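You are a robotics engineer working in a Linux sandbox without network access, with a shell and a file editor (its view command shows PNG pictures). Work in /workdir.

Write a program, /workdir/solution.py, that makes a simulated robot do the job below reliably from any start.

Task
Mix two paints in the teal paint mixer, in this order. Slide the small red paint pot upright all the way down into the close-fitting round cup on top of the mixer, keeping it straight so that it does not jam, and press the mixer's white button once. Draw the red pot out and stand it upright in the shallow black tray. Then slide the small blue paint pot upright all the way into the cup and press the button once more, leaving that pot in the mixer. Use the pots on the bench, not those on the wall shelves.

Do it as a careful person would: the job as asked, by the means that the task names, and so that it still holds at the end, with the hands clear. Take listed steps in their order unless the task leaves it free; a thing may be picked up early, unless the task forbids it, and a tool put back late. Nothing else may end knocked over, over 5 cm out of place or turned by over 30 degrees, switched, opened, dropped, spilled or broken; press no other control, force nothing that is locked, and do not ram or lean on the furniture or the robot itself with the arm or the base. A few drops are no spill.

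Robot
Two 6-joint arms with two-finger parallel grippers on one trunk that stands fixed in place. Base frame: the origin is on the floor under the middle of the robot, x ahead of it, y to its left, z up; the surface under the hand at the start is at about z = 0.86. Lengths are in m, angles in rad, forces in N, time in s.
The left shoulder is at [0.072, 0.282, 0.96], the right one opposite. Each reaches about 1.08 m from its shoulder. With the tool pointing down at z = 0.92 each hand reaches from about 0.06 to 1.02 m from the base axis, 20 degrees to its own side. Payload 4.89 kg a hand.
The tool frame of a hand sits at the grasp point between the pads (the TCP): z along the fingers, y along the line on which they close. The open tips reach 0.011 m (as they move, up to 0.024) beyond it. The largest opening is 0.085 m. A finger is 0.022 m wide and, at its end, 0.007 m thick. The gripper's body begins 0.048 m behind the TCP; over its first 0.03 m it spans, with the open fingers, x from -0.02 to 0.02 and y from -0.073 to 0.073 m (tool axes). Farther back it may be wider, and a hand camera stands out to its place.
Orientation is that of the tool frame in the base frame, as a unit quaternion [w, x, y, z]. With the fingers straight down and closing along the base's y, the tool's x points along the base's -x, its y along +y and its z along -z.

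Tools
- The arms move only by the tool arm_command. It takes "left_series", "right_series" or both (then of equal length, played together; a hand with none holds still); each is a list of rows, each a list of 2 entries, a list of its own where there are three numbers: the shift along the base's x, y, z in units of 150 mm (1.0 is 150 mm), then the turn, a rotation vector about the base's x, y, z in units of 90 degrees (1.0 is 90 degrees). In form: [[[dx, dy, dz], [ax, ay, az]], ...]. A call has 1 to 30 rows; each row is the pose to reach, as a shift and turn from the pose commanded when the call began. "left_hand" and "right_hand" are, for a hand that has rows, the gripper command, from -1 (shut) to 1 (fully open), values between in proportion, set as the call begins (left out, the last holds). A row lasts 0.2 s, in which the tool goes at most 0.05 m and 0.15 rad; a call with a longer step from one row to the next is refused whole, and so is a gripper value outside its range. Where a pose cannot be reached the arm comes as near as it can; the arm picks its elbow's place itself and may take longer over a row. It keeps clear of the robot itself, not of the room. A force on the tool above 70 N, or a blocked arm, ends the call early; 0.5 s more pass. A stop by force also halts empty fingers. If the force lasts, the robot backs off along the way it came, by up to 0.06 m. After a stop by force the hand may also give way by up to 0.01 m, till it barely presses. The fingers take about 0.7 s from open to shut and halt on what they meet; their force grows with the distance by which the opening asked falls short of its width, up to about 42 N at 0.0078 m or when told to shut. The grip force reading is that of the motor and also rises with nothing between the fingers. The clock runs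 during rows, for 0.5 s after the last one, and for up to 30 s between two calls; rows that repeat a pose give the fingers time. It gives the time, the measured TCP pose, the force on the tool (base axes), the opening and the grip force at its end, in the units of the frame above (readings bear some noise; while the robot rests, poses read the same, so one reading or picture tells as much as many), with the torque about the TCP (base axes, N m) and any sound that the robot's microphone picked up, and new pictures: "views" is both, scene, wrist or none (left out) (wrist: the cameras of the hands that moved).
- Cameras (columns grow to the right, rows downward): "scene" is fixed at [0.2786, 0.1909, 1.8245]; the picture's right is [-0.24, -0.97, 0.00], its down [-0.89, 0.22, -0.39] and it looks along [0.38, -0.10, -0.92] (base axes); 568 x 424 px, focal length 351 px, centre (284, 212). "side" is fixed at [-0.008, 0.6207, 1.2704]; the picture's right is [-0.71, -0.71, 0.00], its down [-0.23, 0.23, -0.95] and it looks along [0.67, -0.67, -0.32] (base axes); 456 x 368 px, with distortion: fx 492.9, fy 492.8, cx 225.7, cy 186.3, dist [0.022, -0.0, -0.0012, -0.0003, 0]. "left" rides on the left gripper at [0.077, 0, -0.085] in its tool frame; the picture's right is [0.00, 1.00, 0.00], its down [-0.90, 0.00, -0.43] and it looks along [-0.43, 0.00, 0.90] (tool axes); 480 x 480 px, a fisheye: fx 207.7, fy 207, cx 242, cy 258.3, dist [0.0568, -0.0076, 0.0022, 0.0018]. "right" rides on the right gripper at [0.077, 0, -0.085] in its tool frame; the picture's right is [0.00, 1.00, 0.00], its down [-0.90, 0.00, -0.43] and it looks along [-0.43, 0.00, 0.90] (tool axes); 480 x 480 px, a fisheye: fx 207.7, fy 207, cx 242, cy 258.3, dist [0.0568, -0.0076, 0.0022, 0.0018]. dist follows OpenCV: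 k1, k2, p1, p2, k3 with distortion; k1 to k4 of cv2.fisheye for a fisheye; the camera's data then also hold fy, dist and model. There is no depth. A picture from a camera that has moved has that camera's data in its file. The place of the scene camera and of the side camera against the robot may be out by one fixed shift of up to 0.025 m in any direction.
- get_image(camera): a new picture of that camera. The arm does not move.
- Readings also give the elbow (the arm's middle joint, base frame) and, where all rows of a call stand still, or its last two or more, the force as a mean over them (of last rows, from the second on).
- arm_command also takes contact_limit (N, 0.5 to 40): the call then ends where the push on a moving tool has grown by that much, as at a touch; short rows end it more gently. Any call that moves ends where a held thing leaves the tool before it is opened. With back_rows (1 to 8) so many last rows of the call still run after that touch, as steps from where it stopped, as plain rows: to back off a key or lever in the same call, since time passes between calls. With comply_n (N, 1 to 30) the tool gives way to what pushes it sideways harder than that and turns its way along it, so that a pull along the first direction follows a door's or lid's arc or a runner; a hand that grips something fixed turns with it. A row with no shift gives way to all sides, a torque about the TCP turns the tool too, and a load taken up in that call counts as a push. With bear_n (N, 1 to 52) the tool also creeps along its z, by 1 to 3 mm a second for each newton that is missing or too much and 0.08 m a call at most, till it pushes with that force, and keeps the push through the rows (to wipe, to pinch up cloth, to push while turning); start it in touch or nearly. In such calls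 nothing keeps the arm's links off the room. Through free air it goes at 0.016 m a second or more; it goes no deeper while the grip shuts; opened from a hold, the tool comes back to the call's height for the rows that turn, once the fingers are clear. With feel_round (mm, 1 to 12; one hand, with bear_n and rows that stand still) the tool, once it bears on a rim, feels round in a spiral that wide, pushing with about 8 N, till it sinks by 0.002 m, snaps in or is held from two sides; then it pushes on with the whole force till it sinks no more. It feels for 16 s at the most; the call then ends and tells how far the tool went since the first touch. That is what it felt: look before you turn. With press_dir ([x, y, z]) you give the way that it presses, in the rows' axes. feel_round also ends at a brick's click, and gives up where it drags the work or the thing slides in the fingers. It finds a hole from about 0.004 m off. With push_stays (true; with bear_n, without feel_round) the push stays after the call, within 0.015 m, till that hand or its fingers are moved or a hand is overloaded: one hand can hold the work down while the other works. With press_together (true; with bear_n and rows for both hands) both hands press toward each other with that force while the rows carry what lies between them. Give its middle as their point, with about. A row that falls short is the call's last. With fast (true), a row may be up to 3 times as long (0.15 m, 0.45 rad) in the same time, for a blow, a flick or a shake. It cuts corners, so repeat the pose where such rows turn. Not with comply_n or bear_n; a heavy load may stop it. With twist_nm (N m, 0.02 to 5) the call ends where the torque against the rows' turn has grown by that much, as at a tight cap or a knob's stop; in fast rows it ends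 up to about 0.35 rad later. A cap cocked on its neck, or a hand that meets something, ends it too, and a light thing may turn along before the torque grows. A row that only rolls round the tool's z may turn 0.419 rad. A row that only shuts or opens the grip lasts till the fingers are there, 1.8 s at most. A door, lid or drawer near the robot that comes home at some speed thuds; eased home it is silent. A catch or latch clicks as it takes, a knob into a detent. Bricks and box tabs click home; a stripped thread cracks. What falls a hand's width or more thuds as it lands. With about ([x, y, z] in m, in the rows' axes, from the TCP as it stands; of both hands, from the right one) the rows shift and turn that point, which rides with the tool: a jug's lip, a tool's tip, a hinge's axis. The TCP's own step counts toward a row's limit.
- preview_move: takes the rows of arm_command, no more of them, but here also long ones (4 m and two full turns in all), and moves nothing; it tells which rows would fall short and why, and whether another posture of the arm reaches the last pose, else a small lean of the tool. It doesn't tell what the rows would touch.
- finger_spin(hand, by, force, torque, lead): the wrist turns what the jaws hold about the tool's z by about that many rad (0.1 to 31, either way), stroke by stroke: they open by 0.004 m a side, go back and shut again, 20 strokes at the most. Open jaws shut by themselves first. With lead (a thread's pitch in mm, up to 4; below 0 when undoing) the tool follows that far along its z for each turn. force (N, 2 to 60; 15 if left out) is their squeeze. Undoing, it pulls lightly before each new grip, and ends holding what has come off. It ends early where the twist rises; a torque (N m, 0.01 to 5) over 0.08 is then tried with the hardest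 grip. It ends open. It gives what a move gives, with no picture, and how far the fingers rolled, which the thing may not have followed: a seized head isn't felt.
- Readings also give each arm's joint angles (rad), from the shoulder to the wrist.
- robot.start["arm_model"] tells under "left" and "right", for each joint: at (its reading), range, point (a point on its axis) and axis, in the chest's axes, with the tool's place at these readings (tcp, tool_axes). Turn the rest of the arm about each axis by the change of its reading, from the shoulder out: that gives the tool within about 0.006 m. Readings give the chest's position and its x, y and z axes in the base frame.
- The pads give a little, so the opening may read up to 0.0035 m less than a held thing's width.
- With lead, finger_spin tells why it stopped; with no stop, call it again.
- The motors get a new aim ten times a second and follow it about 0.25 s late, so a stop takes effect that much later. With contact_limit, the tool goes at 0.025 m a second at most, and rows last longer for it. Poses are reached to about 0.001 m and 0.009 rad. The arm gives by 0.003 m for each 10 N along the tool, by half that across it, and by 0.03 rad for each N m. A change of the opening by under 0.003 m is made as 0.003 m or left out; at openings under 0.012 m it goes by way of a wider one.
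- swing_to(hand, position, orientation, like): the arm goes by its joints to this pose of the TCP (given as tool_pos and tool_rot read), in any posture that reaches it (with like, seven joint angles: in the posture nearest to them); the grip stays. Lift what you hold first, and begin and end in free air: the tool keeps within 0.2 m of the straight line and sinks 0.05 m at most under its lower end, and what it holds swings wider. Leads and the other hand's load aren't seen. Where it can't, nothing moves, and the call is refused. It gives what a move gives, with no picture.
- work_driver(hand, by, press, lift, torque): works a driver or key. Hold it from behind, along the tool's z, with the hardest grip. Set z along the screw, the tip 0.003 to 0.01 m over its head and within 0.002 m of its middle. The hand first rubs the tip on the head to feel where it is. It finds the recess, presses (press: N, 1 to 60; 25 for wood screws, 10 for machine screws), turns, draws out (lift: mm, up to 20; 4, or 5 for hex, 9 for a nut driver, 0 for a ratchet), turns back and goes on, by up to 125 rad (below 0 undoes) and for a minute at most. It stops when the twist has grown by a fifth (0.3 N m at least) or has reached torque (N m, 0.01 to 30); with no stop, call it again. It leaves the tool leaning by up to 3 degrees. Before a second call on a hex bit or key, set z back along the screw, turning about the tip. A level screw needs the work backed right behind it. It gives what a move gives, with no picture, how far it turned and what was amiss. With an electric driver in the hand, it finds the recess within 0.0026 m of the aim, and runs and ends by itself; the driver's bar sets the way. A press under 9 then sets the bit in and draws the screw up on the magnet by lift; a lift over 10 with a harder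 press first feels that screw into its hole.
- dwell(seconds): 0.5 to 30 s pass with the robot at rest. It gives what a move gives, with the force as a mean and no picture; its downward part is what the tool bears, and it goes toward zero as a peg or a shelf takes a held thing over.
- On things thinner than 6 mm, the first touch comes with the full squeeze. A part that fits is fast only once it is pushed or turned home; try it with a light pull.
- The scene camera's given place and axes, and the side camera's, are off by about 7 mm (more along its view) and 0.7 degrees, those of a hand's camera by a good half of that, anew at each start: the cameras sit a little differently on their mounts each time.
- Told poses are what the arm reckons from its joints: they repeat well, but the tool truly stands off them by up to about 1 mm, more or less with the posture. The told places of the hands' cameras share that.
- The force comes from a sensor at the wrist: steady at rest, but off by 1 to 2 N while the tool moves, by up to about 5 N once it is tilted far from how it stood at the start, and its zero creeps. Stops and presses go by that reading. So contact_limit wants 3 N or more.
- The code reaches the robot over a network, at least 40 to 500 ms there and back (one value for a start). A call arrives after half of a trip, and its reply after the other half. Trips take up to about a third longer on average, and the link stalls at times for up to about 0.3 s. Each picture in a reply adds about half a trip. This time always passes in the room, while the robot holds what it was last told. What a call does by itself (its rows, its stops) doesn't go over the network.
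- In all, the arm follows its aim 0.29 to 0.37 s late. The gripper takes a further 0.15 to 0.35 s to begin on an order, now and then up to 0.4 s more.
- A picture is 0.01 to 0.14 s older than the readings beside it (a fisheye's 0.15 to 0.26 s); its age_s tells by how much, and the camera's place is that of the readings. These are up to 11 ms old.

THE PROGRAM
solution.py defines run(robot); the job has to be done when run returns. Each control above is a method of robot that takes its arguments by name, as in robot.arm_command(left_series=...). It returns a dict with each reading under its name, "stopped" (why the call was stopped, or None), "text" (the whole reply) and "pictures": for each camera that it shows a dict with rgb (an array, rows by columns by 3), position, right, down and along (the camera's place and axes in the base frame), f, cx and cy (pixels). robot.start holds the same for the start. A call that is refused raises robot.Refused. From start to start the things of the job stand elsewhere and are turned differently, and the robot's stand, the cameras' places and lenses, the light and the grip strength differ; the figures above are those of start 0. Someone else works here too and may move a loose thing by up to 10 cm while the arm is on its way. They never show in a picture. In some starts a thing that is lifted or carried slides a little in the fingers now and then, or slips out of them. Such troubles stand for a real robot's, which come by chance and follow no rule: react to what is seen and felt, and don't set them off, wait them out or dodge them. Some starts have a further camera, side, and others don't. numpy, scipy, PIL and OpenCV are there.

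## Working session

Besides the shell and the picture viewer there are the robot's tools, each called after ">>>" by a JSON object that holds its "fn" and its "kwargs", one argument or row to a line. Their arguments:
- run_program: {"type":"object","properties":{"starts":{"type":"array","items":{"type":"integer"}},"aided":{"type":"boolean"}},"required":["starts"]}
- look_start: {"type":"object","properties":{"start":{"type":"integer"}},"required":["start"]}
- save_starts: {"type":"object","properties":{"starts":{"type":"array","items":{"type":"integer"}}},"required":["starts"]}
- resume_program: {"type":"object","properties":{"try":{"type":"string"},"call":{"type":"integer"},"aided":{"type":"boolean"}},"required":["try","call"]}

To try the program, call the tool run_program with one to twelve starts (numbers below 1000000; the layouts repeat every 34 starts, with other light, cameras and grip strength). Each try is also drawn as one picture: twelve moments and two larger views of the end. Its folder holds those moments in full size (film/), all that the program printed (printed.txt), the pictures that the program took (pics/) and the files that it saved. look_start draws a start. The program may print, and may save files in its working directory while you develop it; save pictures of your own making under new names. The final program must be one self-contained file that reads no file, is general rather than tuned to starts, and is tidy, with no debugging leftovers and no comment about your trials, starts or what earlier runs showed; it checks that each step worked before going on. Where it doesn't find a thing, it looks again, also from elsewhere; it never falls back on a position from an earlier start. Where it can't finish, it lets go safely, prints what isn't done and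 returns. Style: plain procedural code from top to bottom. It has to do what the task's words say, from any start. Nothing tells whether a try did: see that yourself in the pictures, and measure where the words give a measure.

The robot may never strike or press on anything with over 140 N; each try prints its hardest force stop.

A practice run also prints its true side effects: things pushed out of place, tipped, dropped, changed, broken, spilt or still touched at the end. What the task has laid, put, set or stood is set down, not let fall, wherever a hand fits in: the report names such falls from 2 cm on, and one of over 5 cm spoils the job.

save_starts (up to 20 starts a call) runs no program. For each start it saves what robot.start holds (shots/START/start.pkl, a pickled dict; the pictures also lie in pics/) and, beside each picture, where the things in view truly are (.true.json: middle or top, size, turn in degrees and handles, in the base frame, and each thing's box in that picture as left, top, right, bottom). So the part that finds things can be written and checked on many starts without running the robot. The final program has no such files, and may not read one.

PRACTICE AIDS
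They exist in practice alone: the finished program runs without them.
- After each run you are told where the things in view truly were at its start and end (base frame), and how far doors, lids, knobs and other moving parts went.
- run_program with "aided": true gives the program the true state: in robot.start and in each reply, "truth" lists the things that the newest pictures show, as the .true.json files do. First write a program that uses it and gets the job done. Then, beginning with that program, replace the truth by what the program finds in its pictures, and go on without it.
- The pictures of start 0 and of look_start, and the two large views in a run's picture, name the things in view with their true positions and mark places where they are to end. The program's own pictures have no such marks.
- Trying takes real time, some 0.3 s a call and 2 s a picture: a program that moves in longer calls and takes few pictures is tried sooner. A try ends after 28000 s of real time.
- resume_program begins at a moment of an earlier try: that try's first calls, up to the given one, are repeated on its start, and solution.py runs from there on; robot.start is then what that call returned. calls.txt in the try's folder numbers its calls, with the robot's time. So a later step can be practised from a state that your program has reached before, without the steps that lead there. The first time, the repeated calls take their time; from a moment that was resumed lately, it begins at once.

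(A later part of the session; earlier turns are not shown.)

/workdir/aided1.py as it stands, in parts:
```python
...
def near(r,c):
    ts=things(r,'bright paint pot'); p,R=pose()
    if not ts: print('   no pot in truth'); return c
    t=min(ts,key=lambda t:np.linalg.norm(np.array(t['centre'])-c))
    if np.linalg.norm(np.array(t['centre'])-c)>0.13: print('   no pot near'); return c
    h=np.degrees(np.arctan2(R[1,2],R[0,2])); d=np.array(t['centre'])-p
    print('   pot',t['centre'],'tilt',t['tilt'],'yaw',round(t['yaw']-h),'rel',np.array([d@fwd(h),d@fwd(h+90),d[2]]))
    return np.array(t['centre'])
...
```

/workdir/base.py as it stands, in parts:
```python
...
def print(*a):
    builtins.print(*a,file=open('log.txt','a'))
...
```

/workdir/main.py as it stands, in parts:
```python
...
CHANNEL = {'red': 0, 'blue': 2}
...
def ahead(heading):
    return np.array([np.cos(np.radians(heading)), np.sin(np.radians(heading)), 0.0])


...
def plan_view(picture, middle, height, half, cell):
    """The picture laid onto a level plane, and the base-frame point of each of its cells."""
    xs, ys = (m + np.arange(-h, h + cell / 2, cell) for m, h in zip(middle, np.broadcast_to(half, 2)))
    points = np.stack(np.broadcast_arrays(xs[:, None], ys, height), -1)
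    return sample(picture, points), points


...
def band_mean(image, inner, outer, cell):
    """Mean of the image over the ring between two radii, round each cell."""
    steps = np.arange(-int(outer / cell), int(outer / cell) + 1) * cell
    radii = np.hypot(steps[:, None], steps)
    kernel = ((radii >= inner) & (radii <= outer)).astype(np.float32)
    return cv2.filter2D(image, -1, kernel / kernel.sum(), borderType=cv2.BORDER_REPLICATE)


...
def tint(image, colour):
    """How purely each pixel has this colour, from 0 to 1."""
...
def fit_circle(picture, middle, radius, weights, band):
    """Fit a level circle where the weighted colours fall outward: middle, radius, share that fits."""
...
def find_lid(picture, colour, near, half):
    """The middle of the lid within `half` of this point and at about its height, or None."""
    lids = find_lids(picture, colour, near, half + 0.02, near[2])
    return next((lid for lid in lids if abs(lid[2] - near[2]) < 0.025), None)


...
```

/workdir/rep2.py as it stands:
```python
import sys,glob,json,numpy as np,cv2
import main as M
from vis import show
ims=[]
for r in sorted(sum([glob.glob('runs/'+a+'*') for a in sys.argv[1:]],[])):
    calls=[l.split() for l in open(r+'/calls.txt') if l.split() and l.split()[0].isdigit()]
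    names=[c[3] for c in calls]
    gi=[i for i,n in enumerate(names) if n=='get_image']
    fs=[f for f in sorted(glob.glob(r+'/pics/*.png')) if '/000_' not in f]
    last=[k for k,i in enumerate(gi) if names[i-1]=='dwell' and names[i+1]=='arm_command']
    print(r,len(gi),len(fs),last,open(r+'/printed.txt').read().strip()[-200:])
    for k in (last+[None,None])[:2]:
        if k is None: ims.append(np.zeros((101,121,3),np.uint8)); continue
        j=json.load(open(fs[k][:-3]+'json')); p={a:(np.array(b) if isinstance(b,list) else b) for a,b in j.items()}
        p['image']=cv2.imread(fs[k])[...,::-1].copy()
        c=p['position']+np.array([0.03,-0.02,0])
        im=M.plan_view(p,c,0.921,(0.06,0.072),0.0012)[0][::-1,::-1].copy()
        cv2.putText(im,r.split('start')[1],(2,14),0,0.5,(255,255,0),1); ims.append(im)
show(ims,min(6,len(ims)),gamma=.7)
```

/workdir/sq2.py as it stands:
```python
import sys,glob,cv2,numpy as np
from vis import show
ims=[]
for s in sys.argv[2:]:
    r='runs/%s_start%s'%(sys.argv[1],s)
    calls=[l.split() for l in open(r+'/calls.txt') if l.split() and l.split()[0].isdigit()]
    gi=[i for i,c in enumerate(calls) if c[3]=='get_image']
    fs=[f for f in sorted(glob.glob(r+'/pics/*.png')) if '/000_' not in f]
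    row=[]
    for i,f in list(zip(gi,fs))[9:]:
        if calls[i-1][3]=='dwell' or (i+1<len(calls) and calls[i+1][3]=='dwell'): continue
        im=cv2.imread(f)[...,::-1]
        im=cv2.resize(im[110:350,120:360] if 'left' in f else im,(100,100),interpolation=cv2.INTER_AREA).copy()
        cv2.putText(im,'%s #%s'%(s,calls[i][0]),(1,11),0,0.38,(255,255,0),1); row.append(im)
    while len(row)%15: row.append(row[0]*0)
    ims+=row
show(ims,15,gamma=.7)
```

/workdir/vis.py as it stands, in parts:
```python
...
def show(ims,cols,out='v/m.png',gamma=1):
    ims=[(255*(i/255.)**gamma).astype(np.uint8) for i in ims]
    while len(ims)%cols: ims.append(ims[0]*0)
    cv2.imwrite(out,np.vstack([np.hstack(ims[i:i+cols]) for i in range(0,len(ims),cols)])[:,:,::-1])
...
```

View /workdir/v/a.png

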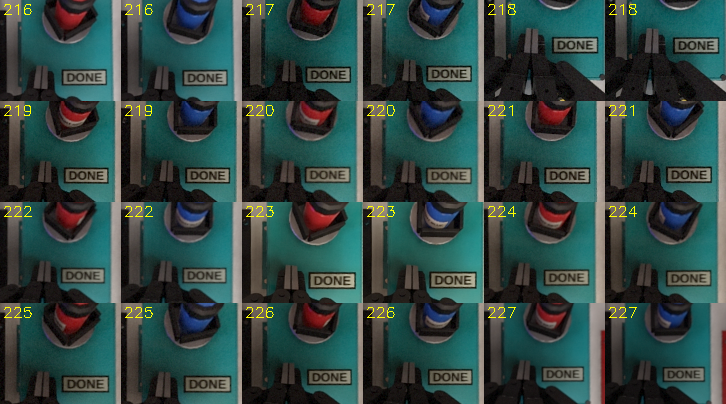

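View /workdir/v/m.png

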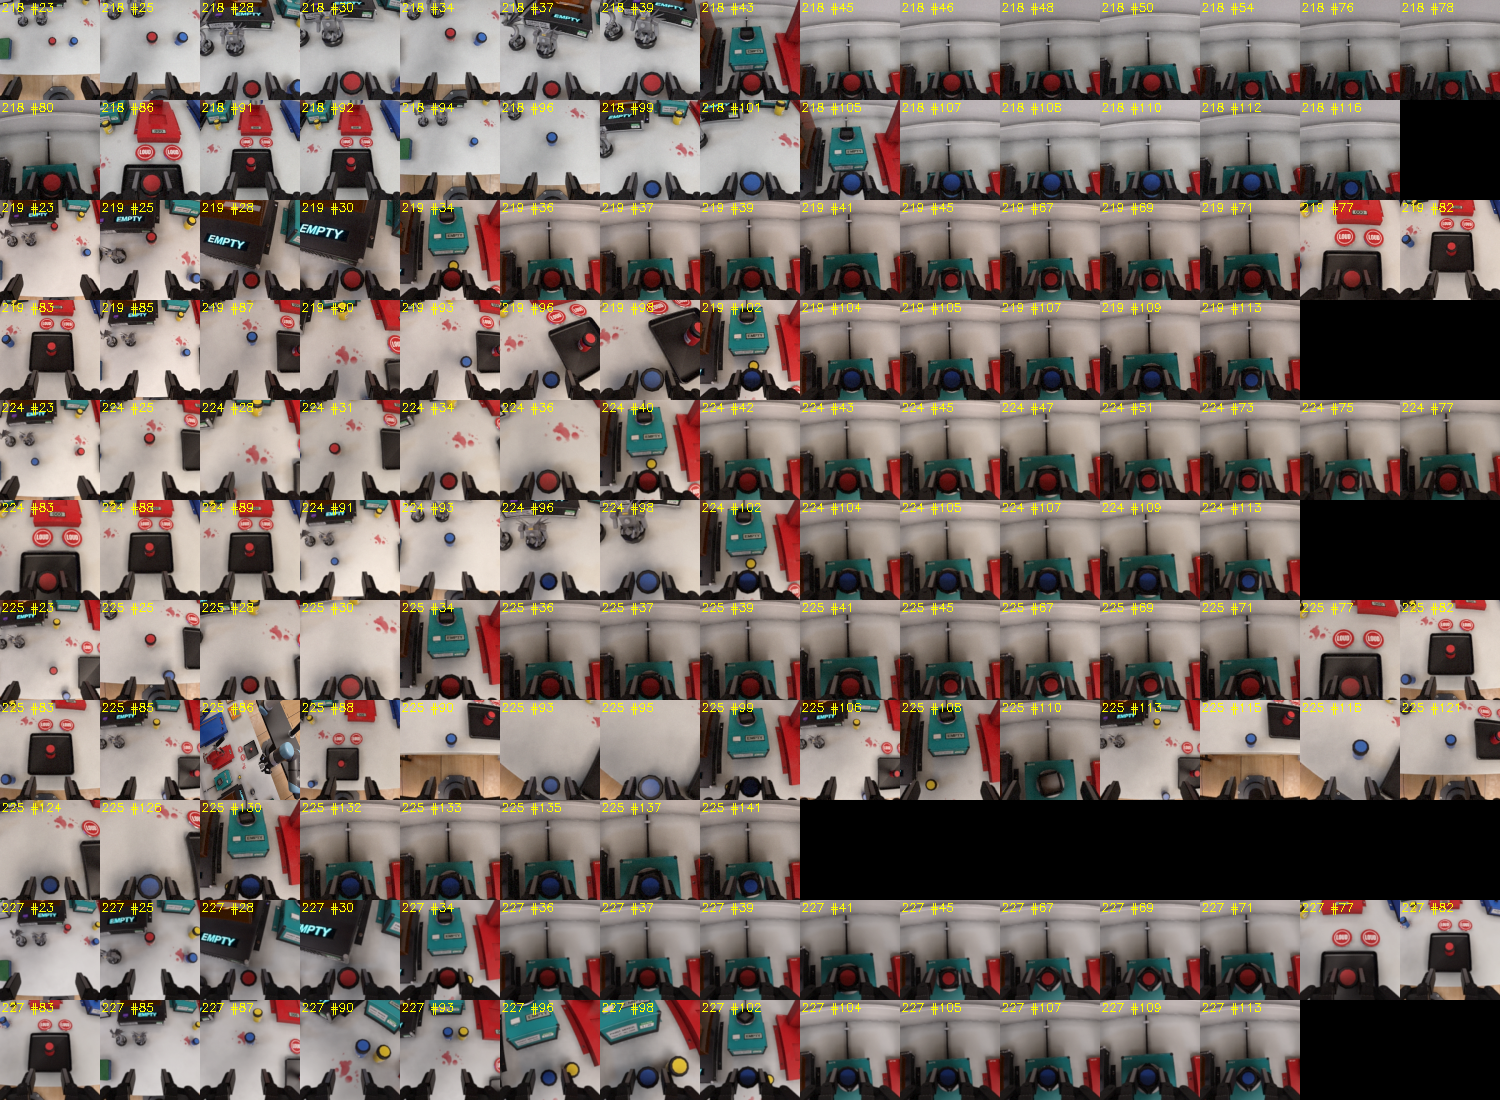

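```bash
cd /workdir && cat > t3.py <<'E'
import sys,glob,json,numpy as np,cv2
import main as M
from vis import show
from types import SimpleNamespace as N
def pics(r):
    calls=[l.split() for l in open(r+'/calls.txt') if l.split() and l.split()[0].isdigit()]
    gi=[int(c[0]) for c in calls if c[3]=='get_image']
    return dict(zip(gi,[f for f in sorted(glob.glob(r+'/pics/*.png')) if '/000_' not in f]))
def load(f):
    j=json.load(open(f[:-3]+'json')); p={a:(np.array(b) if isinstance(b,list) else b) for a,b in j.items()}
    p['rgb']=cv2.imread(f)[...,::-1].copy()
    rgb=p['rgb'].astype(np.float32)
    grey=(rgb.min(2)>0.62*rgb.max(2))&(rgb.max(2)>40); light=grey&(rgb.max(2)>=np.median(rgb.max(2)[grey]))
    p['image']=rgb/np.median(rgb[light],axis=0); p['on_hand']=True
    y=p['right']; z=-0.43*p['down']+0.903*p['along']; z/=np.linalg.norm(z); x=np.cross(y,z)
    p['tcp']=p['position']-0.077*x+0.085*z
    return p
if __name__=='__main__':
    P=pics('runs/029_start225'); ims=[]
    for k in (95,99,130,132):
        p=load(P[k]); t=p['tcp']
        l=M.find_lid(p,'blue',t,0.025)
        im,pts=M.plan_view(p,t,t[2],0.045,0.001)
        spot=M.band_mean(im,0,0.008,0.001); tt=M.tint(spot,'blue'); i=np.unravel_index(tt.argmax(),tt.shape)
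        print(k,None if l is None else np.round(l-t,4),'tint',tt.max().round(2),'spot',spot[i].round(3),np.round(pts[i]-t,3), M.fit_circle(p,pts[i],0.011,np.eye(3)[2],0.003)[1:])
        ims.append(cv2.resize(p['rgb'][220:370,167:317],(375,375),interpolation=cv2.INTER_CUBIC))
    show(ims,4,gamma=.5)
E
python t3.py
```

```text
95 [-0.0007 -0.0001  0.006 ] tint 1.0 spot [0.344 0.397 0.602] [-0.006 -0.006  0.   ] (np.float64(0.010698067639696187), np.float64(0.4583333333333333))
99 None tint 1.0 spot [0.025 0.032 0.08 ] [-0.005  0.001  0.   ] (np.float64(0.0121134006809737), np.float64(0.5))
130 [0.0008 0.0006 0.006 ] tint 1.0 spot [0.037 0.05  0.11 ] [-0.007 -0.004  0.   ] (np.float64(0.011259930818749016), np.float64(0.5))
132 [0.0007 0.0005 0.0058] tint 1.0 spot [0.034 0.05  0.109] [-0.008 -0.003  0.   ] (np.float64(0.011235359772910384), np.float64(0.5138888888888888))
```

View /workdir/v/m.png

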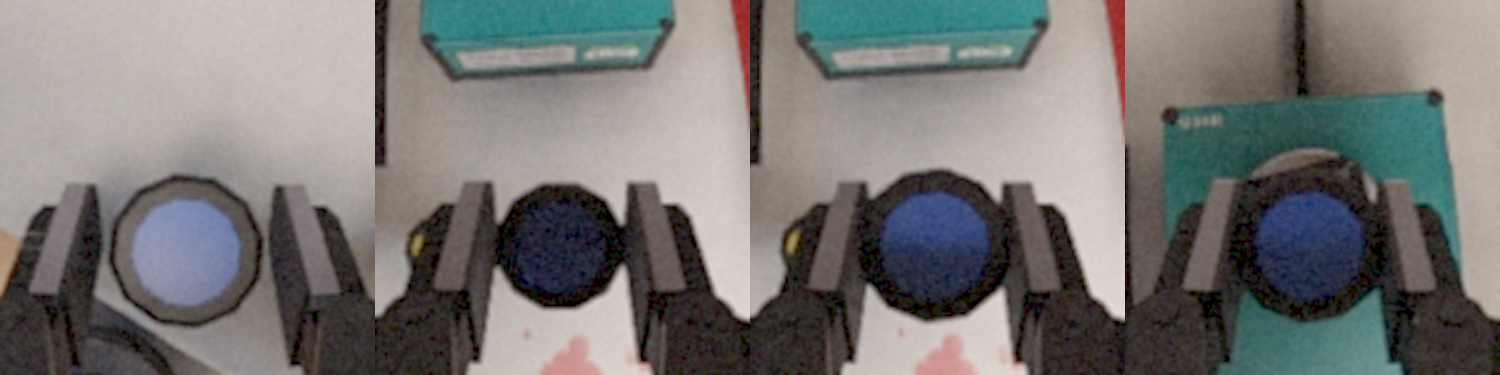

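```bash
cd /workdir && cat > t4.py <<'E'
import glob,numpy as np,cv2
import main as M
from t3 import pics,load
def margins(p,colour,near):
    cell,channel=0.001,M.CHANNEL[colour]
    image,points=M.plan_view(p,near,near[2],0.045,cell)
    spot=M.band_mean(image,0,0.008,cell)
    ring=np.sort([np.min([np.roll(image[...,channel],np.rint(r/cell*M.ahead(a)[:2]).astype(int),(0,1)) for r in (0.0125,0.014,0.0155)],0) for a in range(0,360,30)],0)
    dark=np.clip(1-(ring[-2]+ring[6]+0.1)/(2*spot[...,channel]+0.1),0,1)
    sc=cv2.GaussianBlur(M.tint(spot,colour)*dark,(0,0),1); i=np.unravel_index(sc.argmax(),sc.shape)
    if sc.max()<0.1 or np.linalg.norm(points[i]-near)>0.015: return None
    c,r,share=M.fit_circle(p,points[i],0.011,np.eye(3)[channel],0.003)
    return sc.max(),share,r/0.011,spot[i][channel]
rows=[]
for r in sorted(glob.glob('runs/025_*')+glob.glob('runs/029_*')+glob.glob('runs/012_*')):
    for k,f in pics(r).items():
        if 'left' not in f: continue
        p=load(f)
        if p['tcp'][0]<0.66: continue
        for colour in ('red','blue'):
            m=margins(p,colour,p['tcp']+[0,0,0.002])
            if m and 0.9<m[2]<1.15 and m[1]>0.4: rows.append((colour,r[5:],k)+tuple(round(float(x),2) for x in m))
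for colour in ('red','blue'):
    a=[x for x in rows if x[0]==colour]; print(colour,len(a))
    print(' lowest score',[x[1:] for x in sorted(a,key=lambda x:x[3])[:5]])
    print(' lowest share',[x[1:] for x in sorted(a,key=lambda x:x[4])[:5]])
E
python t4.py
```

```text
red 204
 lowest score [('012_start130', 114, 0.1, 0.56, 0.94, 0.17), ('012_start132', 55, 0.1, 0.54, 0.99, 0.21), ('012_start132', 116, 0.1, 0.61, 0.97, 0.2), ('012_start132', 118, 0.1, 0.57, 1.03, 0.19), ('012_start113', 57, 0.11, 0.6, 1.01, 0.18)]
 lowest share [('029_start227', 67, 0.78, 0.4, 1.0, 0.44), ('025_start205', 67, 0.78, 0.42, 0.93, 0.45), ('025_start208', 53, 0.11, 0.47, 0.98, 0.18), ('029_start218', 126, 0.11, 0.49, 1.05, 0.3), ('029_start218', 72, 0.13, 0.5, 1.03, 0.31)]
blue 159
 lowest score [('029_start227', 102, 0.66, 1.0, 0.91, 0.28), ('029_start227', 104, 0.7, 1.0, 0.92, 0.25), ('029_start227', 105, 0.71, 1.0, 0.91, 0.23), ('029_start227', 107, 0.71, 1.0, 0.91, 0.24), ('012_start124', 100, 0.72, 1.0, 0.94, 0.24)]
 lowest share [('025_start211', 159, 0.8, 0.47, 0.95, 0.48), ('029_start225', 141, 0.79, 0.49, 0.93, 0.44), ('025_start204', 105, 0.79, 0.62, 0.91, 0.48), ('029_start218', 116, 0.81, 0.69, 0.96, 0.44), ('025_start210', 94, 0.78, 0.93, 0.93, 0.26)]
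```

>>> {"fn": "run_program", "kwargs": {
  "starts": [228,229,230,231,232,233,234,235,236,237]
}}

```text
start 228: the program ran to its end; ended at 227 s after 159 calls; force stops 0; side effects: none; picture: runs/030_start228/film.png
truly, at the start (base frame, m): bright paint pot middle [0.572, -0.022, 0.883], turned -64.0 degrees; paint mixer cup top [0.935, -0.06, 0.926], turned -90.0 degrees; paint mixer shake button middle [0.865, -0.03, 0.923], slid to -0.0 (shut 0.0, open 0.002); badge tray inside top [0.549, -0.23, 0.863], turned 0.0 degrees; bright paint pot middle [0.526, -0.089, 0.883], turned 5.0 degrees; badge press lever middle [0.798, -0.25, 1.191], turned to -0.0 degrees (shut 0.0, open 35.0); badge tray middle [0.549, -0.23, 0.87], turned 0.0 degrees; badge press ram middle [0.82, -0.25, 1.043], slid to -0.0 (shut 0.0, open 0.087); badge blank middle [0.664, -0.29, 0.862], turned -90.0 degrees; badge blank middle [0.664, -0.21, 0.862], turned -90.0 degrees; raw robot casting middle [0.655, 0.16, 0.896], turned -90.0 degrees; sponge middle [0.52, 0.33, 0.876]; raw dragon casting middle [0.655, 0.25, 0.913], turned -90.0 degrees; sleeve sealer dwell knob middle [0.75, -0.475, 0.919], turned to 0.0 degrees (shut 0.0, open 60.0); night bus bagged disc middle [0.556, -0.599, 0.876], turned -86.0 degrees
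truly, at the end (base frame, m): bright paint pot middle [0.555, -0.229, 0.887], turned -77.0 degrees; paint mixer cup top [0.935, -0.06, 0.926], turned 6.0 degrees; paint mixer shake button middle [0.865, -0.03, 0.923], slid to -0.0 (shut 0.0, open 0.002); badge tray inside top [0.549, -0.23, 0.863], turned 0.0 degrees; bright paint pot middle [0.934, -0.061, 0.949], turned 136.0 degrees; raw robot casting middle [0.655, 0.16, 0.896], turned -90.0 degrees; sponge middle [0.52, 0.33, 0.876]; raw dragon casting middle [0.655, 0.25, 0.913], turned -90.0 degrees; curing box start button middle [0.77, 0.23, 0.903], slid to -0.0 (shut 0.0, open 0.002); water jug middle [0.595, 0.47, 0.932], turned -90.0 degrees; bright paint pot middle [0.764, -0.07, 0.883], turned 0.0 degrees; night bus bagged disc middle [0.556, -0.599, 0.876], turned -86.0 degrees; badge tray middle [0.549, -0.23, 0.87], turned 0.0 degrees; slow tide bagged disc middle [0.555, -0.6, 0.865], turned -90.0 degrees
truly, parts that move: paint mixer shake button slides from 0 (shut) to 2 (open) mm: -0 at the start, -0 to 2.5 on the way, -0 at the end; badge press lever turns from 0 (shut) to 35 (open) degrees: -0 at the start, -0 to -0 on the way, -0 at the end; badge press ram slides from 0 (shut) to 87 (open) mm: -0 at the start, -0 to -0 on the way, -0 at the end; sleeve sealer dwell knob turns from 0 (shut) to 60 (open) degrees: 0 at the start, 0 to 0 on the way, 0 at the end; curing box start button slides from 0 (shut) to 2 (open) mm: -0 at the start, -0 to -0 on the way, -0 at the end; curing box hood turns from 0 (shut) to 85 (open) degrees: -0 at the start, -0 to -0 on the way, -0 at the end; paint mixer spinning cup turns from 0 (shut) to 360 (open) degrees: 0 at the start, -1284.5 to 0 on the way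, -456.3 at the end

start 229: the program ran to its end; ended at 212 s after 126 calls; force stops 0; side effects: none; picture: runs/030_start229/film.png
truly, at the start (base frame, m): bright paint pot middle [0.577, 0.195, 0.883], turned 129.0 degrees; paint mixer cup top [0.985, -0.01, 0.926], turned -90.0 degrees; paint mixer shake button middle [0.915, 0.02, 0.923], slid to -0.0 (shut 0.0, open 0.002); badge tray inside top [0.57, -0.078, 0.863], turned 0.0 degrees; bright paint pot middle [0.57, 0.047, 0.883], turned -91.0 degrees; sponge middle [0.57, 0.38, 0.876]; raw dragon casting middle [0.705, 0.3, 0.913], turned -90.0 degrees; raw robot casting middle [0.705, 0.21, 0.896], turned -90.0 degrees; badge press lever middle [0.848, -0.2, 1.191], turned to -0.0 degrees (shut 0.0, open 35.0); badge tray middle [0.57, -0.078, 0.87], turned 0.0 degrees; water jug middle [0.645, 0.52, 0.932], turned -90.0 degrees; curing box start button middle [0.82, 0.28, 0.903], slid to -0.0 (shut 0.0, open 0.002)
truly, at the end (base frame, m): bright paint pot middle [0.572, -0.074, 0.887], turned 133.0 degrees; paint mixer cup top [0.985, -0.01, 0.926], turned -4.0 degrees; paint mixer shake button middle [0.915, 0.02, 0.923], slid to -0.0 (shut 0.0, open 0.002); badge tray inside top [0.57, -0.078, 0.863], turned 0.0 degrees; bright paint pot middle [0.985, -0.01, 0.949], turned -4.0 degrees; badge tray middle [0.57, -0.078, 0.87], turned 0.0 degrees; raw robot casting middle [0.705, 0.21, 0.896], turned -90.0 degrees; sponge middle [0.57, 0.38, 0.876]; raw dragon casting middle [0.705, 0.3, 0.913], turned -90.0 degrees; badge blank middle [0.685, -0.058, 0.862], turned -90.0 degrees; bright paint pot middle [0.785, 0.082, 0.883], turned 0.0 degrees; badge blank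 middle [0.685, -0.138, 0.862], turned -90.0 degrees; curing box start button middle [0.82, 0.28, 0.903], slid to -0.0 (shut 0.0, open 0.002)
truly, parts that move: paint mixer shake button slides from 0 (shut) to 2 (open) mm: -0 at the start, -0 to 2.5 on the way, -0 at the end; badge press lever turns from 0 (shut) to 35 (open) degrees: -0 at the start, -0 to -0 on the way, -0 at the end; curing box start button slides from 0 (shut) to 2 (open) mm: -0 at the start, -0 to -0 on the way, -0 at the end; badge press ram slides from 0 (shut) to 87 (open) mm: -0 at the start, -0 to -0 on the way, -0 at the end; curing box hood turns from 0 (shut) to 85 (open) degrees: -0 at the start, -0 to -0 on the way, -0 at the end; paint mixer spinning cup turns from 0 (shut) to 360 (open) degrees: 0 at the start, -1327.4 to 0.2 on the way, -86.2 at the end; ultrasonic bath start button slides from 0 (shut) to 2 (open) mm: -0 at the start, -0 to -0 on the way, -0 at the end; sleeve sealer dwell knob turns from 0 (shut) to 60 (open) degrees: 0 at the start, 0 to 0 on the way, 0 at the end

start 230: the program ran to its end; ended at 182 s after 126 calls; force stops 0; side effects: none; picture: runs/030_start230/film.png
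truly, at the start (base frame, m): bright paint pot middle [0.484, 0.082, 0.883], turned 177.0 degrees; paint mixer cup top [0.885, -0.01, 0.926], turned -90.0 degrees; paint mixer shake button middle [0.815, 0.02, 0.923], slid to -0.0 (shut 0.0, open 0.002); badge tray inside top [0.47, -0.104, 0.863], turned 0.0 degrees; bright paint pot middle [0.499, 0.213, 0.883], turned 1.0 degrees; raw dragon casting middle [0.605, 0.3, 0.913], turned -90.0 degrees; raw robot casting middle [0.605, 0.21, 0.896], turned -90.0 degrees; sponge middle [0.47, 0.38, 0.876]; water jug middle [0.545, 0.52, 0.932], turned -90.0 degrees; curing box start button middle [0.72, 0.28, 0.903], slid to -0.0 (shut 0.0, open 0.002); badge press lever middle [0.748, -0.2, 1.191], turned to -0.0 degrees (shut 0.0, open 35.0); badge tray middle [0.47, -0.104, 0.87], turned 0.0 degrees; ultrasonic bath start button middle [0.792, 0.485, 0.963], slid to -0.0 (shut 0.0, open 0.002); curing box hood middle [0.864, 0.21, 0.985], turned to -0.0 degrees (shut 0.0, open 85.0); bright paint pot middle [0.685, 0.056, 0.883], turned 0.0 degrees; ultrasonic bath time knob middle [0.79, 0.54, 0.969], turned to 0.0 degrees (shut 0.0, open 60.0)
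truly, at the end (base frame, m): bright paint pot middle [0.472, -0.104, 0.887], turned -143.0 degrees; paint mixer cup top [0.885, -0.01, 0.926], turned -62.0 degrees; paint mixer shake button middle [0.815, 0.02, 0.923], slid to -0.0 (shut 0.0, open 0.002); badge tray inside top [0.47, -0.104, 0.863], turned 0.0 degrees; bright paint pot middle [0.885, -0.011, 0.949], turned -22.0 degrees; raw robot casting middle [0.605, 0.21, 0.896], turned -90.0 degrees; raw dragon casting middle [0.605, 0.3, 0.913], turned -90.0 degrees; bright paint pot middle [0.685, 0.056, 0.883], turned 0.0 degrees; badge tray middle [0.47, -0.104, 0.87], turned 0.0 degrees; badge blank middle [0.585, -0.084, 0.862], turned -90.0 degrees; sponge middle [0.47, 0.38, 0.876]; curing box start button middle [0.72, 0.28, 0.903], slid to -0.0 (shut 0.0, open 0.002); badge blank middle [0.585, -0.164, 0.862], turned -90.0 degrees; night bus bagged disc middle [0.506, -0.549, 0.876], turned -86.0 degrees; slow tide bagged disc middle [0.505, -0.55, 0.865], turned -90.0 degrees; curing box hood middle [0.864, 0.21, 0.985], turned to -0.0 degrees (shut 0.0, open 85.0)
truly, parts that move: paint mixer shake button slides from 0 (shut) to 2 (open) mm: -0 at the start, -0 to 2.5 on the way, -0 at the end; curing box start button slides from 0 (shut) to 2 (open) mm: -0 at the start, -0 to -0 on the way, -0 at the end; badge press lever turns from 0 (shut) to 35 (open) degrees: -0 at the start, -0 to -0 on the way, -0 at the end; ultrasonic bath start button slides from 0 (shut) to 2 (open) mm: -0 at the start, -0 to -0 on the way, -0 at the end; curing box hood turns from 0 (shut) to 85 (open) degrees: -0 at the start, -0 to -0 on the way, -0 at the end; ultrasonic bath time knob turns from 0 (shut) to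 60 (open) degrees: 0 at the start, 0 to 0 on the way, 0 at the end; badge press ram slides from 0 (shut) to 87 (open) mm: -0 at the start, -0 to -0 on the way, -0 at the end; paint mixer spinning cup turns from 0 (shut) to 360 (open) degrees: 0 at the start, -401.4 to 554.9 on the way, 331.8 at the end

start 231: the program ran to its end; ended at 204 s after 124 calls; force stops 0; side effects: none; picture: runs/030_start231/film.png
truly, at the start (base frame, m): bright paint pot middle [0.612, -0.04, 0.883], turned 69.0 degrees; paint mixer cup top [0.935, -0.06, 0.926], turned -90.0 degrees; paint mixer shake button middle [0.865, -0.03, 0.923], slid to -0.0 (shut 0.0, open 0.002); badge tray inside top [0.52, -0.16, 0.863], turned 0.0 degrees; bright paint pot middle [0.527, 0.028, 0.883], turned 81.0 degrees; badge press lever middle [0.798, -0.25, 1.191], turned to -0.0 degrees (shut 0.0, open 35.0); badge tray middle [0.52, -0.16, 0.87], turned 0.0 degrees; raw dragon casting middle [0.655, 0.25, 0.913], turned -90.0 degrees; badge press ram middle [0.82, -0.25, 1.043], slid to -0.0 (shut 0.0, open 0.087); badge blank middle [0.635, -0.22, 0.862], turned -90.0 degrees; sponge middle [0.52, 0.33, 0.876]; badge blank middle [0.635, -0.14, 0.862], turned -90.0 degrees; raw robot casting middle [0.655, 0.16, 0.896], turned -90.0 degrees; water jug middle [0.595, 0.47, 0.932], turned -90.0 degrees; curing box start button middle [0.77, 0.23, 0.903], slid to -0.0 (shut 0.0, open 0.002); ultrasonic bath start button middle [0.842, 0.435, 0.963], slid to -0.0 (shut 0.0, open 0.002)
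truly, at the end (base frame, m): bright paint pot middle [0.521, -0.159, 0.887], turned 97.0 degrees; paint mixer cup top [0.935, -0.06, 0.926], turned -116.0 degrees; paint mixer shake button middle [0.865, -0.03, 0.923], slid to -0.0 (shut 0.0, open 0.002); badge tray inside top [0.52, -0.16, 0.863], turned 0.0 degrees; bright paint pot middle [0.935, -0.061, 0.949], turned 39.0 degrees; raw robot casting middle [0.655, 0.16, 0.896], turned -90.0 degrees; sponge middle [0.52, 0.33, 0.876]; raw dragon casting middle [0.655, 0.25, 0.913], turned -90.0 degrees; bright paint pot middle [0.735, 0.0, 0.883], turned 0.0 degrees; badge tray middle [0.52, -0.16, 0.87], turned 0.0 degrees; curing box start button middle [0.77, 0.23, 0.903], slid to -0.0 (shut 0.0, open 0.002); badge blank middle [0.635, -0.14, 0.862], turned -90.0 degrees; water jug middle [0.595, 0.47, 0.932], turned -90.0 degrees; night bus bagged disc middle [0.556, -0.599, 0.876], turned -86.0 degrees; slow tide bagged disc middle [0.555, -0.6, 0.865], turned -90.0 degrees
truly, parts that move: paint mixer shake button slides from 0 (shut) to 2 (open) mm: -0 at the start, -0 to 2.5 on the way, -0 at the end; badge press lever turns from 0 (shut) to 35 (open) degrees: -0 at the start, -0 to -0 on the way, -0 at the end; badge press ram slides from 0 (shut) to 87 (open) mm: -0 at the start, -0 to -0 on the way, -0 at the end; curing box start button slides from 0 (shut) to 2 (open) mm: -0 at the start, -0 to -0 on the way, -0 at the end; ultrasonic bath start button slides from 0 (shut) to 2 (open) mm: -0 at the start, -0 to -0 on the way, -0 at the end; curing box hood turns from 0 (shut) to 85 (open) degrees: -0 at the start, -0 to -0 on the way, -0 at the end; ultrasonic bath time knob turns from 0 (shut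) to 60 (open) degrees: 0 at the start, 0 to 0 on the way, 0 at the end; paint mixer spinning cup turns from 0 (shut) to 360 (open) degrees: 0 at the start, -416.2 to 1139.7 on the way, 1105.9 at the end

start 232: the program ran to its end; ended at 218 s after 126 calls; force stops 0; side effects: none; picture: runs/030_start232/film.png
truly, at the start (base frame, m): bright paint pot middle [0.456, 0.038, 0.883], turned 145.0 degrees; paint mixer cup top [0.935, 0.04, 0.926], turned -90.0 degrees; paint mixer shake button middle [0.865, 0.07, 0.923], slid to -0.0 (shut 0.0, open 0.002); badge tray inside top [0.567, -0.13, 0.863], turned 0.0 degrees; bright paint pot middle [0.422, 0.117, 0.883], turned -156.0 degrees; badge press lever middle [0.798, -0.15, 1.191], turned to -0.0 degrees (shut 0.0, open 35.0); badge tray middle [0.567, -0.13, 0.87], turned 0.0 degrees; raw robot casting middle [0.655, 0.26, 0.896], turned -90.0 degrees; badge press ram middle [0.82, -0.15, 1.043], slid to -0.0 (shut 0.0, open 0.087)
truly, at the end (base frame, m): bright paint pot middle [0.566, -0.129, 0.887], turned 68.0 degrees; paint mixer cup top [0.935, 0.04, 0.926], turned -57.0 degrees; paint mixer shake button middle [0.865, 0.07, 0.923], slid to -0.0 (shut 0.0, open 0.002); badge tray inside top [0.567, -0.13, 0.863], turned 0.0 degrees; bright paint pot middle [0.935, 0.04, 0.949], turned -162.0 degrees; raw robot casting middle [0.655, 0.26, 0.896], turned -90.0 degrees; badge tray middle [0.567, -0.13, 0.87], turned 0.0 degrees; raw dragon casting middle [0.655, 0.35, 0.913], turned -90.0 degrees; sponge middle [0.52, 0.43, 0.876]; bright paint pot middle [0.782, 0.03, 0.883], turned 0.0 degrees; badge blank middle [0.682, -0.11, 0.862], turned -90.0 degrees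; curing box start button middle [0.77, 0.33, 0.903], slid to -0.0 (shut 0.0, open 0.002); badge press lever middle [0.798, -0.15, 1.191], turned to -0.0 degrees (shut 0.0, open 35.0); night bus bagged disc middle [0.556, -0.499, 0.876], turned -86.0 degrees; disc mailer middle [0.525, -0.67, 0.868], turned -90.0 degrees; slow tide bagged disc middle [0.555, -0.5, 0.865], turned -90.0 degrees
truly, parts that move: paint mixer shake button slides from 0 (shut) to 2 (open) mm: -0 at the start, -0 to 2.5 on the way, -0 at the end; badge press lever turns from 0 (shut) to 35 (open) degrees: -0 at the start, -0 to -0 on the way, -0 at the end; badge press ram slides from 0 (shut) to 87 (open) mm: -0 at the start, -0 to -0 on the way, -0 at the end; paint mixer spinning cup turns from 0 (shut) to 360 (open) degrees: 0 at the start, -309.5 to 972.6 on the way, 687.3 at the end; curing box start button slides from 0 (shut) to 2 (open) mm: -0 at the start, -0 to -0 on the way, -0 at the end; curing box hood turns from 0 (shut) to 85 (open) degrees: -0 at the start, -0 to -0 on the way, -0 at the end; sleeve sealer dwell knob turns from 0 (shut) to 60 (open) degrees: 0 at the start, 0 to 0 on the way, 0 at the end

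start 233: the program ran to its end; ended at 221 s after 155 calls; force stops 0; side effects: none; picture: runs/030_start233/film.png
truly, at the start (base frame, m): bright paint pot middle [0.633, 0.304, 0.883], turned -51.0 degrees; paint mixer cup top [0.985, 0.04, 0.926], turned -90.0 degrees; paint mixer shake button middle [0.915, 0.07, 0.923], slid to -0.0 (shut 0.0, open 0.002); badge tray inside top [0.57, -0.164, 0.863], turned 0.0 degrees; bright paint pot middle [0.713, 0.124, 0.883], turned -122.0 degrees; badge press lever middle [0.848, -0.15, 1.191], turned to -0.0 degrees (shut 0.0, open 35.0); badge tray middle [0.57, -0.164, 0.87], turned 0.0 degrees; badge blank middle [0.685, -0.144, 0.862], turned -90.0 degrees; badge blank middle [0.685, -0.224, 0.862], turned -90.0 degrees; badge press ram middle [0.87, -0.15, 1.043], slid to -0.0 (shut 0.0, open 0.087); bright paint pot middle [0.785, -0.004, 0.883], turned 0.0 degrees; sleeve sealer dwell knob middle [0.8, -0.375, 0.919], turned to 0.0 degrees (shut 0.0, open 60.0)
truly, at the end (base frame, m): bright paint pot middle [0.571, -0.162, 0.887], turned -135.0 degrees; paint mixer cup top [0.985, 0.04, 0.926], turned 170.0 degrees; paint mixer shake button middle [0.915, 0.07, 0.923], slid to -0.0 (shut 0.0, open 0.002); badge tray inside top [0.57, -0.164, 0.863], turned 0.0 degrees; bright paint pot middle [0.984, 0.04, 0.949], turned 179.0 degrees; raw robot casting middle [0.705, 0.26, 0.896], turned -90.0 degrees; badge tray middle [0.57, -0.164, 0.87], turned 0.0 degrees; raw dragon casting middle [0.705, 0.35, 0.913], turned -90.0 degrees; sponge middle [0.57, 0.43, 0.876]; bright paint pot middle [0.785, -0.004, 0.883], turned 0.0 degrees; badge blank middle [0.685, -0.144,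 0.862], turned -90.0 degrees
truly, parts that move: paint mixer shake button slides from 0 (shut) to 2 (open) mm: -0 at the start, -0 to 2.5 on the way, -0 at the end; badge press lever turns from 0 (shut) to 35 (open) degrees: -0 at the start, -0 to -0 on the way, -0 at the end; badge press ram slides from 0 (shut) to 87 (open) mm: -0 at the start, -0 to -0 on the way, -0 at the end; sleeve sealer dwell knob turns from 0 (shut) to 60 (open) degrees: 0 at the start, 0 to 0 on the way, 0 at the end; curing box start button slides from 0 (shut) to 2 (open) mm: -0 at the start, -0 to -0 on the way, -0 at the end; paint mixer spinning cup turns from 0 (shut) to 360 (open) degrees: 0 at the start, -846.6 to 155.3 on the way, -619.6 at the end; curing box hood turns from 0 (shut) to 85 (open) degrees: -0 at the start, -0 to -0 on the way, -0 at the end; ultrasonic bath start button slides from 0 (shut) to 2 (open) mm: -0 at the start, -0 to -0 on the way, -0 at the end

start 234: the program ran to its end; ended at 195 s after 124 calls; force stops 0; side effects: none; picture: runs/030_start234/film.png
truly, at the start (base frame, m): bright paint pot middle [0.507, 0.195, 0.883], turned 127.0 degrees; paint mixer cup top [0.935, 0.04, 0.926], turned -90.0 degrees; paint mixer shake button middle [0.865, 0.07, 0.923], slid to -0.0 (shut 0.0, open 0.002); badge tray inside top [0.52, -0.193, 0.863], turned 0.0 degrees; bright paint pot middle [0.573, 0.011, 0.883], turned -179.0 degrees; badge press lever middle [0.798, -0.15, 1.191], turned to -0.0 degrees (shut 0.0, open 35.0); badge tray middle [0.52, -0.193, 0.87], turned 0.0 degrees; badge blank middle [0.635, -0.173, 0.862], turned -90.0 degrees; badge blank middle [0.635, -0.253, 0.862], turned -90.0 degrees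; badge press ram middle [0.82, -0.15, 1.043], slid to -0.0 (shut 0.0, open 0.087)
truly, at the end (base frame, m): bright paint pot middle [0.522, -0.19, 0.887], turned 30.0 degrees; paint mixer cup top [0.935, 0.04, 0.926], turned -102.0 degrees; paint mixer shake button middle [0.865, 0.07, 0.923], slid to -0.0 (shut 0.0, open 0.002); badge tray inside top [0.52, -0.193, 0.863], turned 0.0 degrees; bright paint pot middle [0.935, 0.039, 0.949], turned -101.0 degrees; raw robot casting middle [0.655, 0.26, 0.896], turned -90.0 degrees; raw dragon casting middle [0.655, 0.35, 0.913], turned -90.0 degrees; bright paint pot middle [0.735, -0.033, 0.883], turned 0.0 degrees; sponge middle [0.52, 0.43, 0.876]; badge tray middle [0.52, -0.193, 0.87], turned 0.0 degrees; badge blank middle [0.635, -0.173, 0.862], turned -90.0 degrees; curing box start button middle [0.77, 0.33, 0.903], slid to -0.0 (shut 0.0, open 0.002); badge press lever middle [0.798, -0.15, 1.191], turned to -0.0 degrees (shut 0.0, open 35.0); night bus bagged disc middle [0.556, -0.499, 0.876], turned -86.0 degrees; disc mailer middle [0.525, -0.67, 0.868], turned -90.0 degrees
truly, parts that move: paint mixer shake button slides from 0 (shut) to 2 (open) mm: -0 at the start, -0 to 2.5 on the way, -0 at the end; badge press lever turns from 0 (shut) to 35 (open) degrees: -0 at the start, -0 to -0 on the way, -0 at the end; badge press ram slides from 0 (shut) to 87 (open) mm: -0 at the start, -0 to -0 on the way, -0 at the end; paint mixer spinning cup turns from 0 (shut) to 360 (open) degrees: 0 at the start, -195.6 to 1297.5 on the way, 732.2 at the end; curing box start button slides from 0 (shut) to 2 (open) mm: -0 at the start, -0 to -0 on the way, -0 at the end; curing box hood turns from 0 (shut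) to 85 (open) degrees: -0 at the start, -0 to -0 on the way, -0 at the end; sleeve sealer dwell knob turns from 0 (shut) to 60 (open) degrees: 0 at the start, 0 to 0 on the way, 0 at the end

start 235: the program ran to its end; ended at 264 s after 144 calls; force stops 0; side effects: none; picture: runs/030_start235/film.png
truly, at the start (base frame, m): bright paint pot middle [0.447, 0.043, 0.883], turned 162.0 degrees; paint mixer cup top [0.935, 0.04, 0.926], turned -90.0 degrees; paint mixer shake button middle [0.865, 0.07, 0.923], slid to -0.0 (shut 0.0, open 0.002); badge tray inside top [0.554, -0.13, 0.863], turned 0.0 degrees; bright paint pot middle [0.433, -0.08, 0.883], turned 52.0 degrees; raw robot casting middle [0.655, 0.26, 0.896], turned -90.0 degrees; raw dragon casting middle [0.655, 0.35, 0.913], turned -90.0 degrees; badge press lever middle [0.798, -0.15, 1.191], turned to -0.0 degrees (shut 0.0, open 35.0); sponge middle [0.52, 0.43, 0.876]; badge tray middle [0.554, -0.13, 0.87], turned 0.0 degrees; curing box start button middle [0.77, 0.33, 0.903], slid to -0.0 (shut 0.0, open 0.002); water jug middle [0.595, 0.57, 0.932], turned -90.0 degrees; badge press ram middle [0.82, -0.15, 1.043], slid to -0.0 (shut 0.0, open 0.087); badge blank middle [0.669, -0.19, 0.862], turned -90.0 degrees
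truly, at the end (base frame, m): bright paint pot middle [0.564, -0.128, 0.887], turned 45.0 degrees; paint mixer cup top [0.935, 0.04, 0.926], turned -3.0 degrees; paint mixer shake button middle [0.865, 0.07, 0.923], slid to -0.0 (shut 0.0, open 0.002); badge tray inside top [0.554, -0.13, 0.863], turned 0.0 degrees; bright paint pot middle [0.936, 0.04, 0.949], turned 138.0 degrees; raw robot casting middle [0.655, 0.26, 0.896], turned -90.0 degrees; badge tray middle [0.554, -0.13, 0.87], turned 0.0 degrees; raw dragon casting middle [0.655, 0.35, 0.913], turned -90.0 degrees; sponge middle [0.52, 0.43, 0.876]; badge blank middle [0.669, -0.11, 0.862], turned -90.0 degrees; bright paint pot middle [0.777, 0.03, 0.883], turned -4.0 degrees; curing box start button middle [0.77, 0.33, 0.903], slid to -0.0 (shut 0.0, open 0.002); badge press lever middle [0.798, -0.15, 1.191], turned to -0.0 degrees (shut 0.0, open 35.0); night bus bagged disc middle [0.556, -0.499, 0.876], turned -86.0 degrees; disc mailer middle [0.525, -0.67, 0.868], turned -90.0 degrees
truly, parts that move: paint mixer shake button slides from 0 (shut) to 2 (open) mm: -0 at the start, -0 to 2.5 on the way, -0 at the end; badge press lever turns from 0 (shut) to 35 (open) degrees: -0 at the start, -0 to -0 on the way, -0 at the end; curing box start button slides from 0 (shut) to 2 (open) mm: -0 at the start, -0 to -0 on the way, -0 at the end; badge press ram slides from 0 (shut) to 87 (open) mm: -0 at the start, -0 to -0 on the way, -0 at the end; paint mixer spinning cup turns from 0 (shut) to 360 (open) degrees: 0 at the start, -1471.9 to 0.1 on the way, -1167.2 at the end; curing box hood turns from 0 (shut) to 85 (open) degrees: -0 at the start, -0 to -0 on the way, -0 at the end; sleeve sealer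 dwell knob turns from 0 (shut) to 60 (open) degrees: 0 at the start, 0 to 0 on the way, 0 at the end

start 236: the program ran to its end; ended at 181 s after 126 calls; force stops 0; side effects: none; picture: runs/030_start236/film.png
truly, at the start (base frame, m): bright paint pot middle [0.544, 0.13, 0.883], turned -90.0 degrees; paint mixer cup top [0.935, 0.04, 0.926], turned -90.0 degrees; paint mixer shake button middle [0.865, 0.07, 0.923], slid to -0.0 (shut 0.0, open 0.002); badge tray inside top [0.52, -0.196, 0.863], turned 0.0 degrees; bright paint pot middle [0.512, 0.01, 0.883], turned -157.0 degrees; badge press lever middle [0.798, -0.15, 1.191], turned to -0.0 degrees (shut 0.0, open 35.0); badge tray middle [0.52, -0.196, 0.87], turned 0.0 degrees
truly, at the end (base frame, m): bright paint pot middle [0.52, -0.194, 0.887], turned 153.0 degrees; paint mixer cup top [0.935, 0.04, 0.926], turned 92.0 degrees; paint mixer shake button middle [0.865, 0.07, 0.923], slid to -0.0 (shut 0.0, open 0.002); badge tray inside top [0.52, -0.196, 0.863], turned 0.0 degrees; bright paint pot middle [0.935, 0.041, 0.949], turned 131.0 degrees; raw robot casting middle [0.655, 0.26, 0.896], turned -90.0 degrees; raw dragon casting middle [0.655, 0.35, 0.913], turned -90.0 degrees; bright paint pot middle [0.735, -0.036, 0.883], turned 0.0 degrees; sponge middle [0.52, 0.43, 0.876]; badge tray middle [0.52, -0.196, 0.87], turned 0.0 degrees; badge blank middle [0.635, -0.176, 0.862], turned -90.0 degrees; curing box start button middle [0.77, 0.33, 0.903], slid to -0.0 (shut 0.0, open 0.002); badge press lever middle [0.798, -0.15, 1.191], turned to -0.0 degrees (shut 0.0, open 35.0); night bus bagged disc middle [0.556, -0.499, 0.876], turned -86.0 degrees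; disc mailer middle [0.525, -0.67, 0.868], turned -90.0 degrees; slow tide bagged disc middle [0.555, -0.5, 0.865], turned -90.0 degrees
truly, parts that move: paint mixer shake button slides from 0 (shut) to 2 (open) mm: -0 at the start, -0 to 2.5 on the way, -0 at the end; badge press lever turns from 0 (shut) to 35 (open) degrees: -0 at the start, -0 to -0 on the way, -0 at the end; badge press ram slides from 0 (shut) to 87 (open) mm: -0 at the start, -0 to -0 on the way, -0 at the end; paint mixer spinning cup turns from 0 (shut) to 360 (open) degrees: 0 at the start, -1321 to 0 on the way, -1261.6 at the end; curing box start button slides from 0 (shut) to 2 (open) mm: -0 at the start, -0 to -0 on the way, -0 at the end; curing box hood turns from 0 (shut) to 85 (open) degrees: -0 at the start, -0 to -0 on the way, -0 at the end; sleeve sealer dwell knob turns from 0 (shut) to 60 (open) degrees: 0 at the start, 0 to 0 on the way, 0 at the end

start 237: the program ran to its end; ended at 168 s after 136 calls; force stops 0; side effects: none; picture: runs/030_start237/film.png
truly, at the start (base frame, m): bright paint pot middle [0.443, -0.041, 0.883], turned -11.0 degrees; paint mixer cup top [0.885, -0.01, 0.926], turned -90.0 degrees; paint mixer shake button middle [0.815, 0.02, 0.923], slid to -0.0 (shut 0.0, open 0.002); badge tray inside top [0.438, -0.18, 0.863], turned 0.0 degrees; bright paint pot middle [0.505, 0.005, 0.883], turned -20.0 degrees; badge press lever middle [0.748, -0.2, 1.191], turned to -0.0 degrees (shut 0.0, open 35.0); badge press ram middle [0.77, -0.2, 1.043], slid to -0.0 (shut 0.0, open 0.087); badge blank middle [0.553, -0.24, 0.862], turned -90.0 degrees; badge tray middle [0.438, -0.18, 0.87], turned 0.0 degrees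; badge blank middle [0.553, -0.16, 0.862], turned -90.0 degrees; sleeve sealer dwell knob middle [0.7, -0.425, 0.919], turned to 0.0 degrees (shut 0.0, open 60.0); raw robot casting middle [0.605, 0.21, 0.896], turned -90.0 degrees; night bus bagged disc middle [0.506, -0.549, 0.876], turned -86.0 degrees; raw dragon casting middle [0.605, 0.3, 0.913], turned -90.0 degrees; bright paint pot middle [0.653, -0.02, 0.883], turned 0.0 degrees; sponge middle [0.47, 0.38, 0.876]
truly, at the end (base frame, m): bright paint pot middle [0.439, -0.178, 0.887], turned 49.0 degrees; paint mixer cup top [0.885, -0.01, 0.926], turned 108.0 degrees; paint mixer shake button middle [0.815, 0.02, 0.923], slid to -0.0 (shut 0.0, open 0.002); badge tray inside top [0.438, -0.18, 0.863], turned 0.0 degrees; bright paint pot middle [0.886, -0.011, 0.949], turned 143.0 degrees; raw robot casting middle [0.605, 0.21, 0.896], turned -90.0 degrees; raw dragon casting middle [0.605, 0.3, 0.913], turned -90.0 degrees; bright paint pot middle [0.653, -0.02, 0.883], turned 0.0 degrees; sponge middle [0.47, 0.38, 0.876]; curing box start button middle [0.72, 0.28, 0.903], slid to -0.0 (shut 0.0, open 0.002); badge blank middle [0.553, -0.16, 0.862], turned -90.0 degrees; badge tray middle [0.438, -0.18, 0.87], turned 0.0 degrees; night bus bagged disc middle [0.506, -0.549, 0.876], turned -86.0 degrees; slow tide bagged disc middle [0.505, -0.55, 0.865], turned -90.0 degrees; curing box hood middle [0.864, 0.21, 0.985], turned to -0.0 degrees (shut 0.0, open 85.0); badge press lever middle [0.748, -0.2, 1.191], turned to -0.0 degrees (shut 0.0, open 35.0)
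truly, parts that move: paint mixer shake button slides from 0 (shut) to 2 (open) mm: -0 at the start, -0 to 2.5 on the way, -0 at the end; badge press lever turns from 0 (shut) to 35 (open) degrees: -0 at the start, -0 to -0 on the way, -0 at the end; badge press ram slides from 0 (shut) to 87 (open) mm: -0 at the start, -0 to -0 on the way, -0 at the end; sleeve sealer dwell knob turns from 0 (shut) to 60 (open) degrees: 0 at the start, 0 to 0 on the way, 0 at the end; curing box start button slides from 0 (shut) to 2 (open) mm: -0 at the start, -0 to -0 on the way, -0 at the end; paint mixer spinning cup turns from 0 (shut) to 360 (open) degrees: 0 at the start, -263.1 to 865.5 on the way, 162.3 at the end; curing box hood turns from 0 (shut) to 85 (open) degrees: -0 at the start, -0 to -0 on the way, -0 at the end
```

```bash
cd /workdir && python rep2.py 030; cp v/m.png v/a.png; python sq2.py 030 228 233 235 237; grep -h "" runs/025_*/printed.txt runs/029_*/printed.txt runs/030_*/printed.txt | wc -l; cmp solution.py runs/030_start237/solution.py && echo same
```

```text
runs/030_start228 56 56 [24, 55] 
runs/030_start229 45 45 [23, 44] 
runs/030_start230 45 45 [23, 44] 
runs/030_start231 45 45 [23, 44] 
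runs/030_start232 45 45 [23, 44] 
runs/030_start233 55 55 [32, 54] 
runs/030_start234 45 45 [23, 44] 
runs/030_start235 51 51 [27, 50] 
runs/030_start236 45 45 [23, 44] 
runs/030_start237 49 49 [24, 48] 
0
same
```

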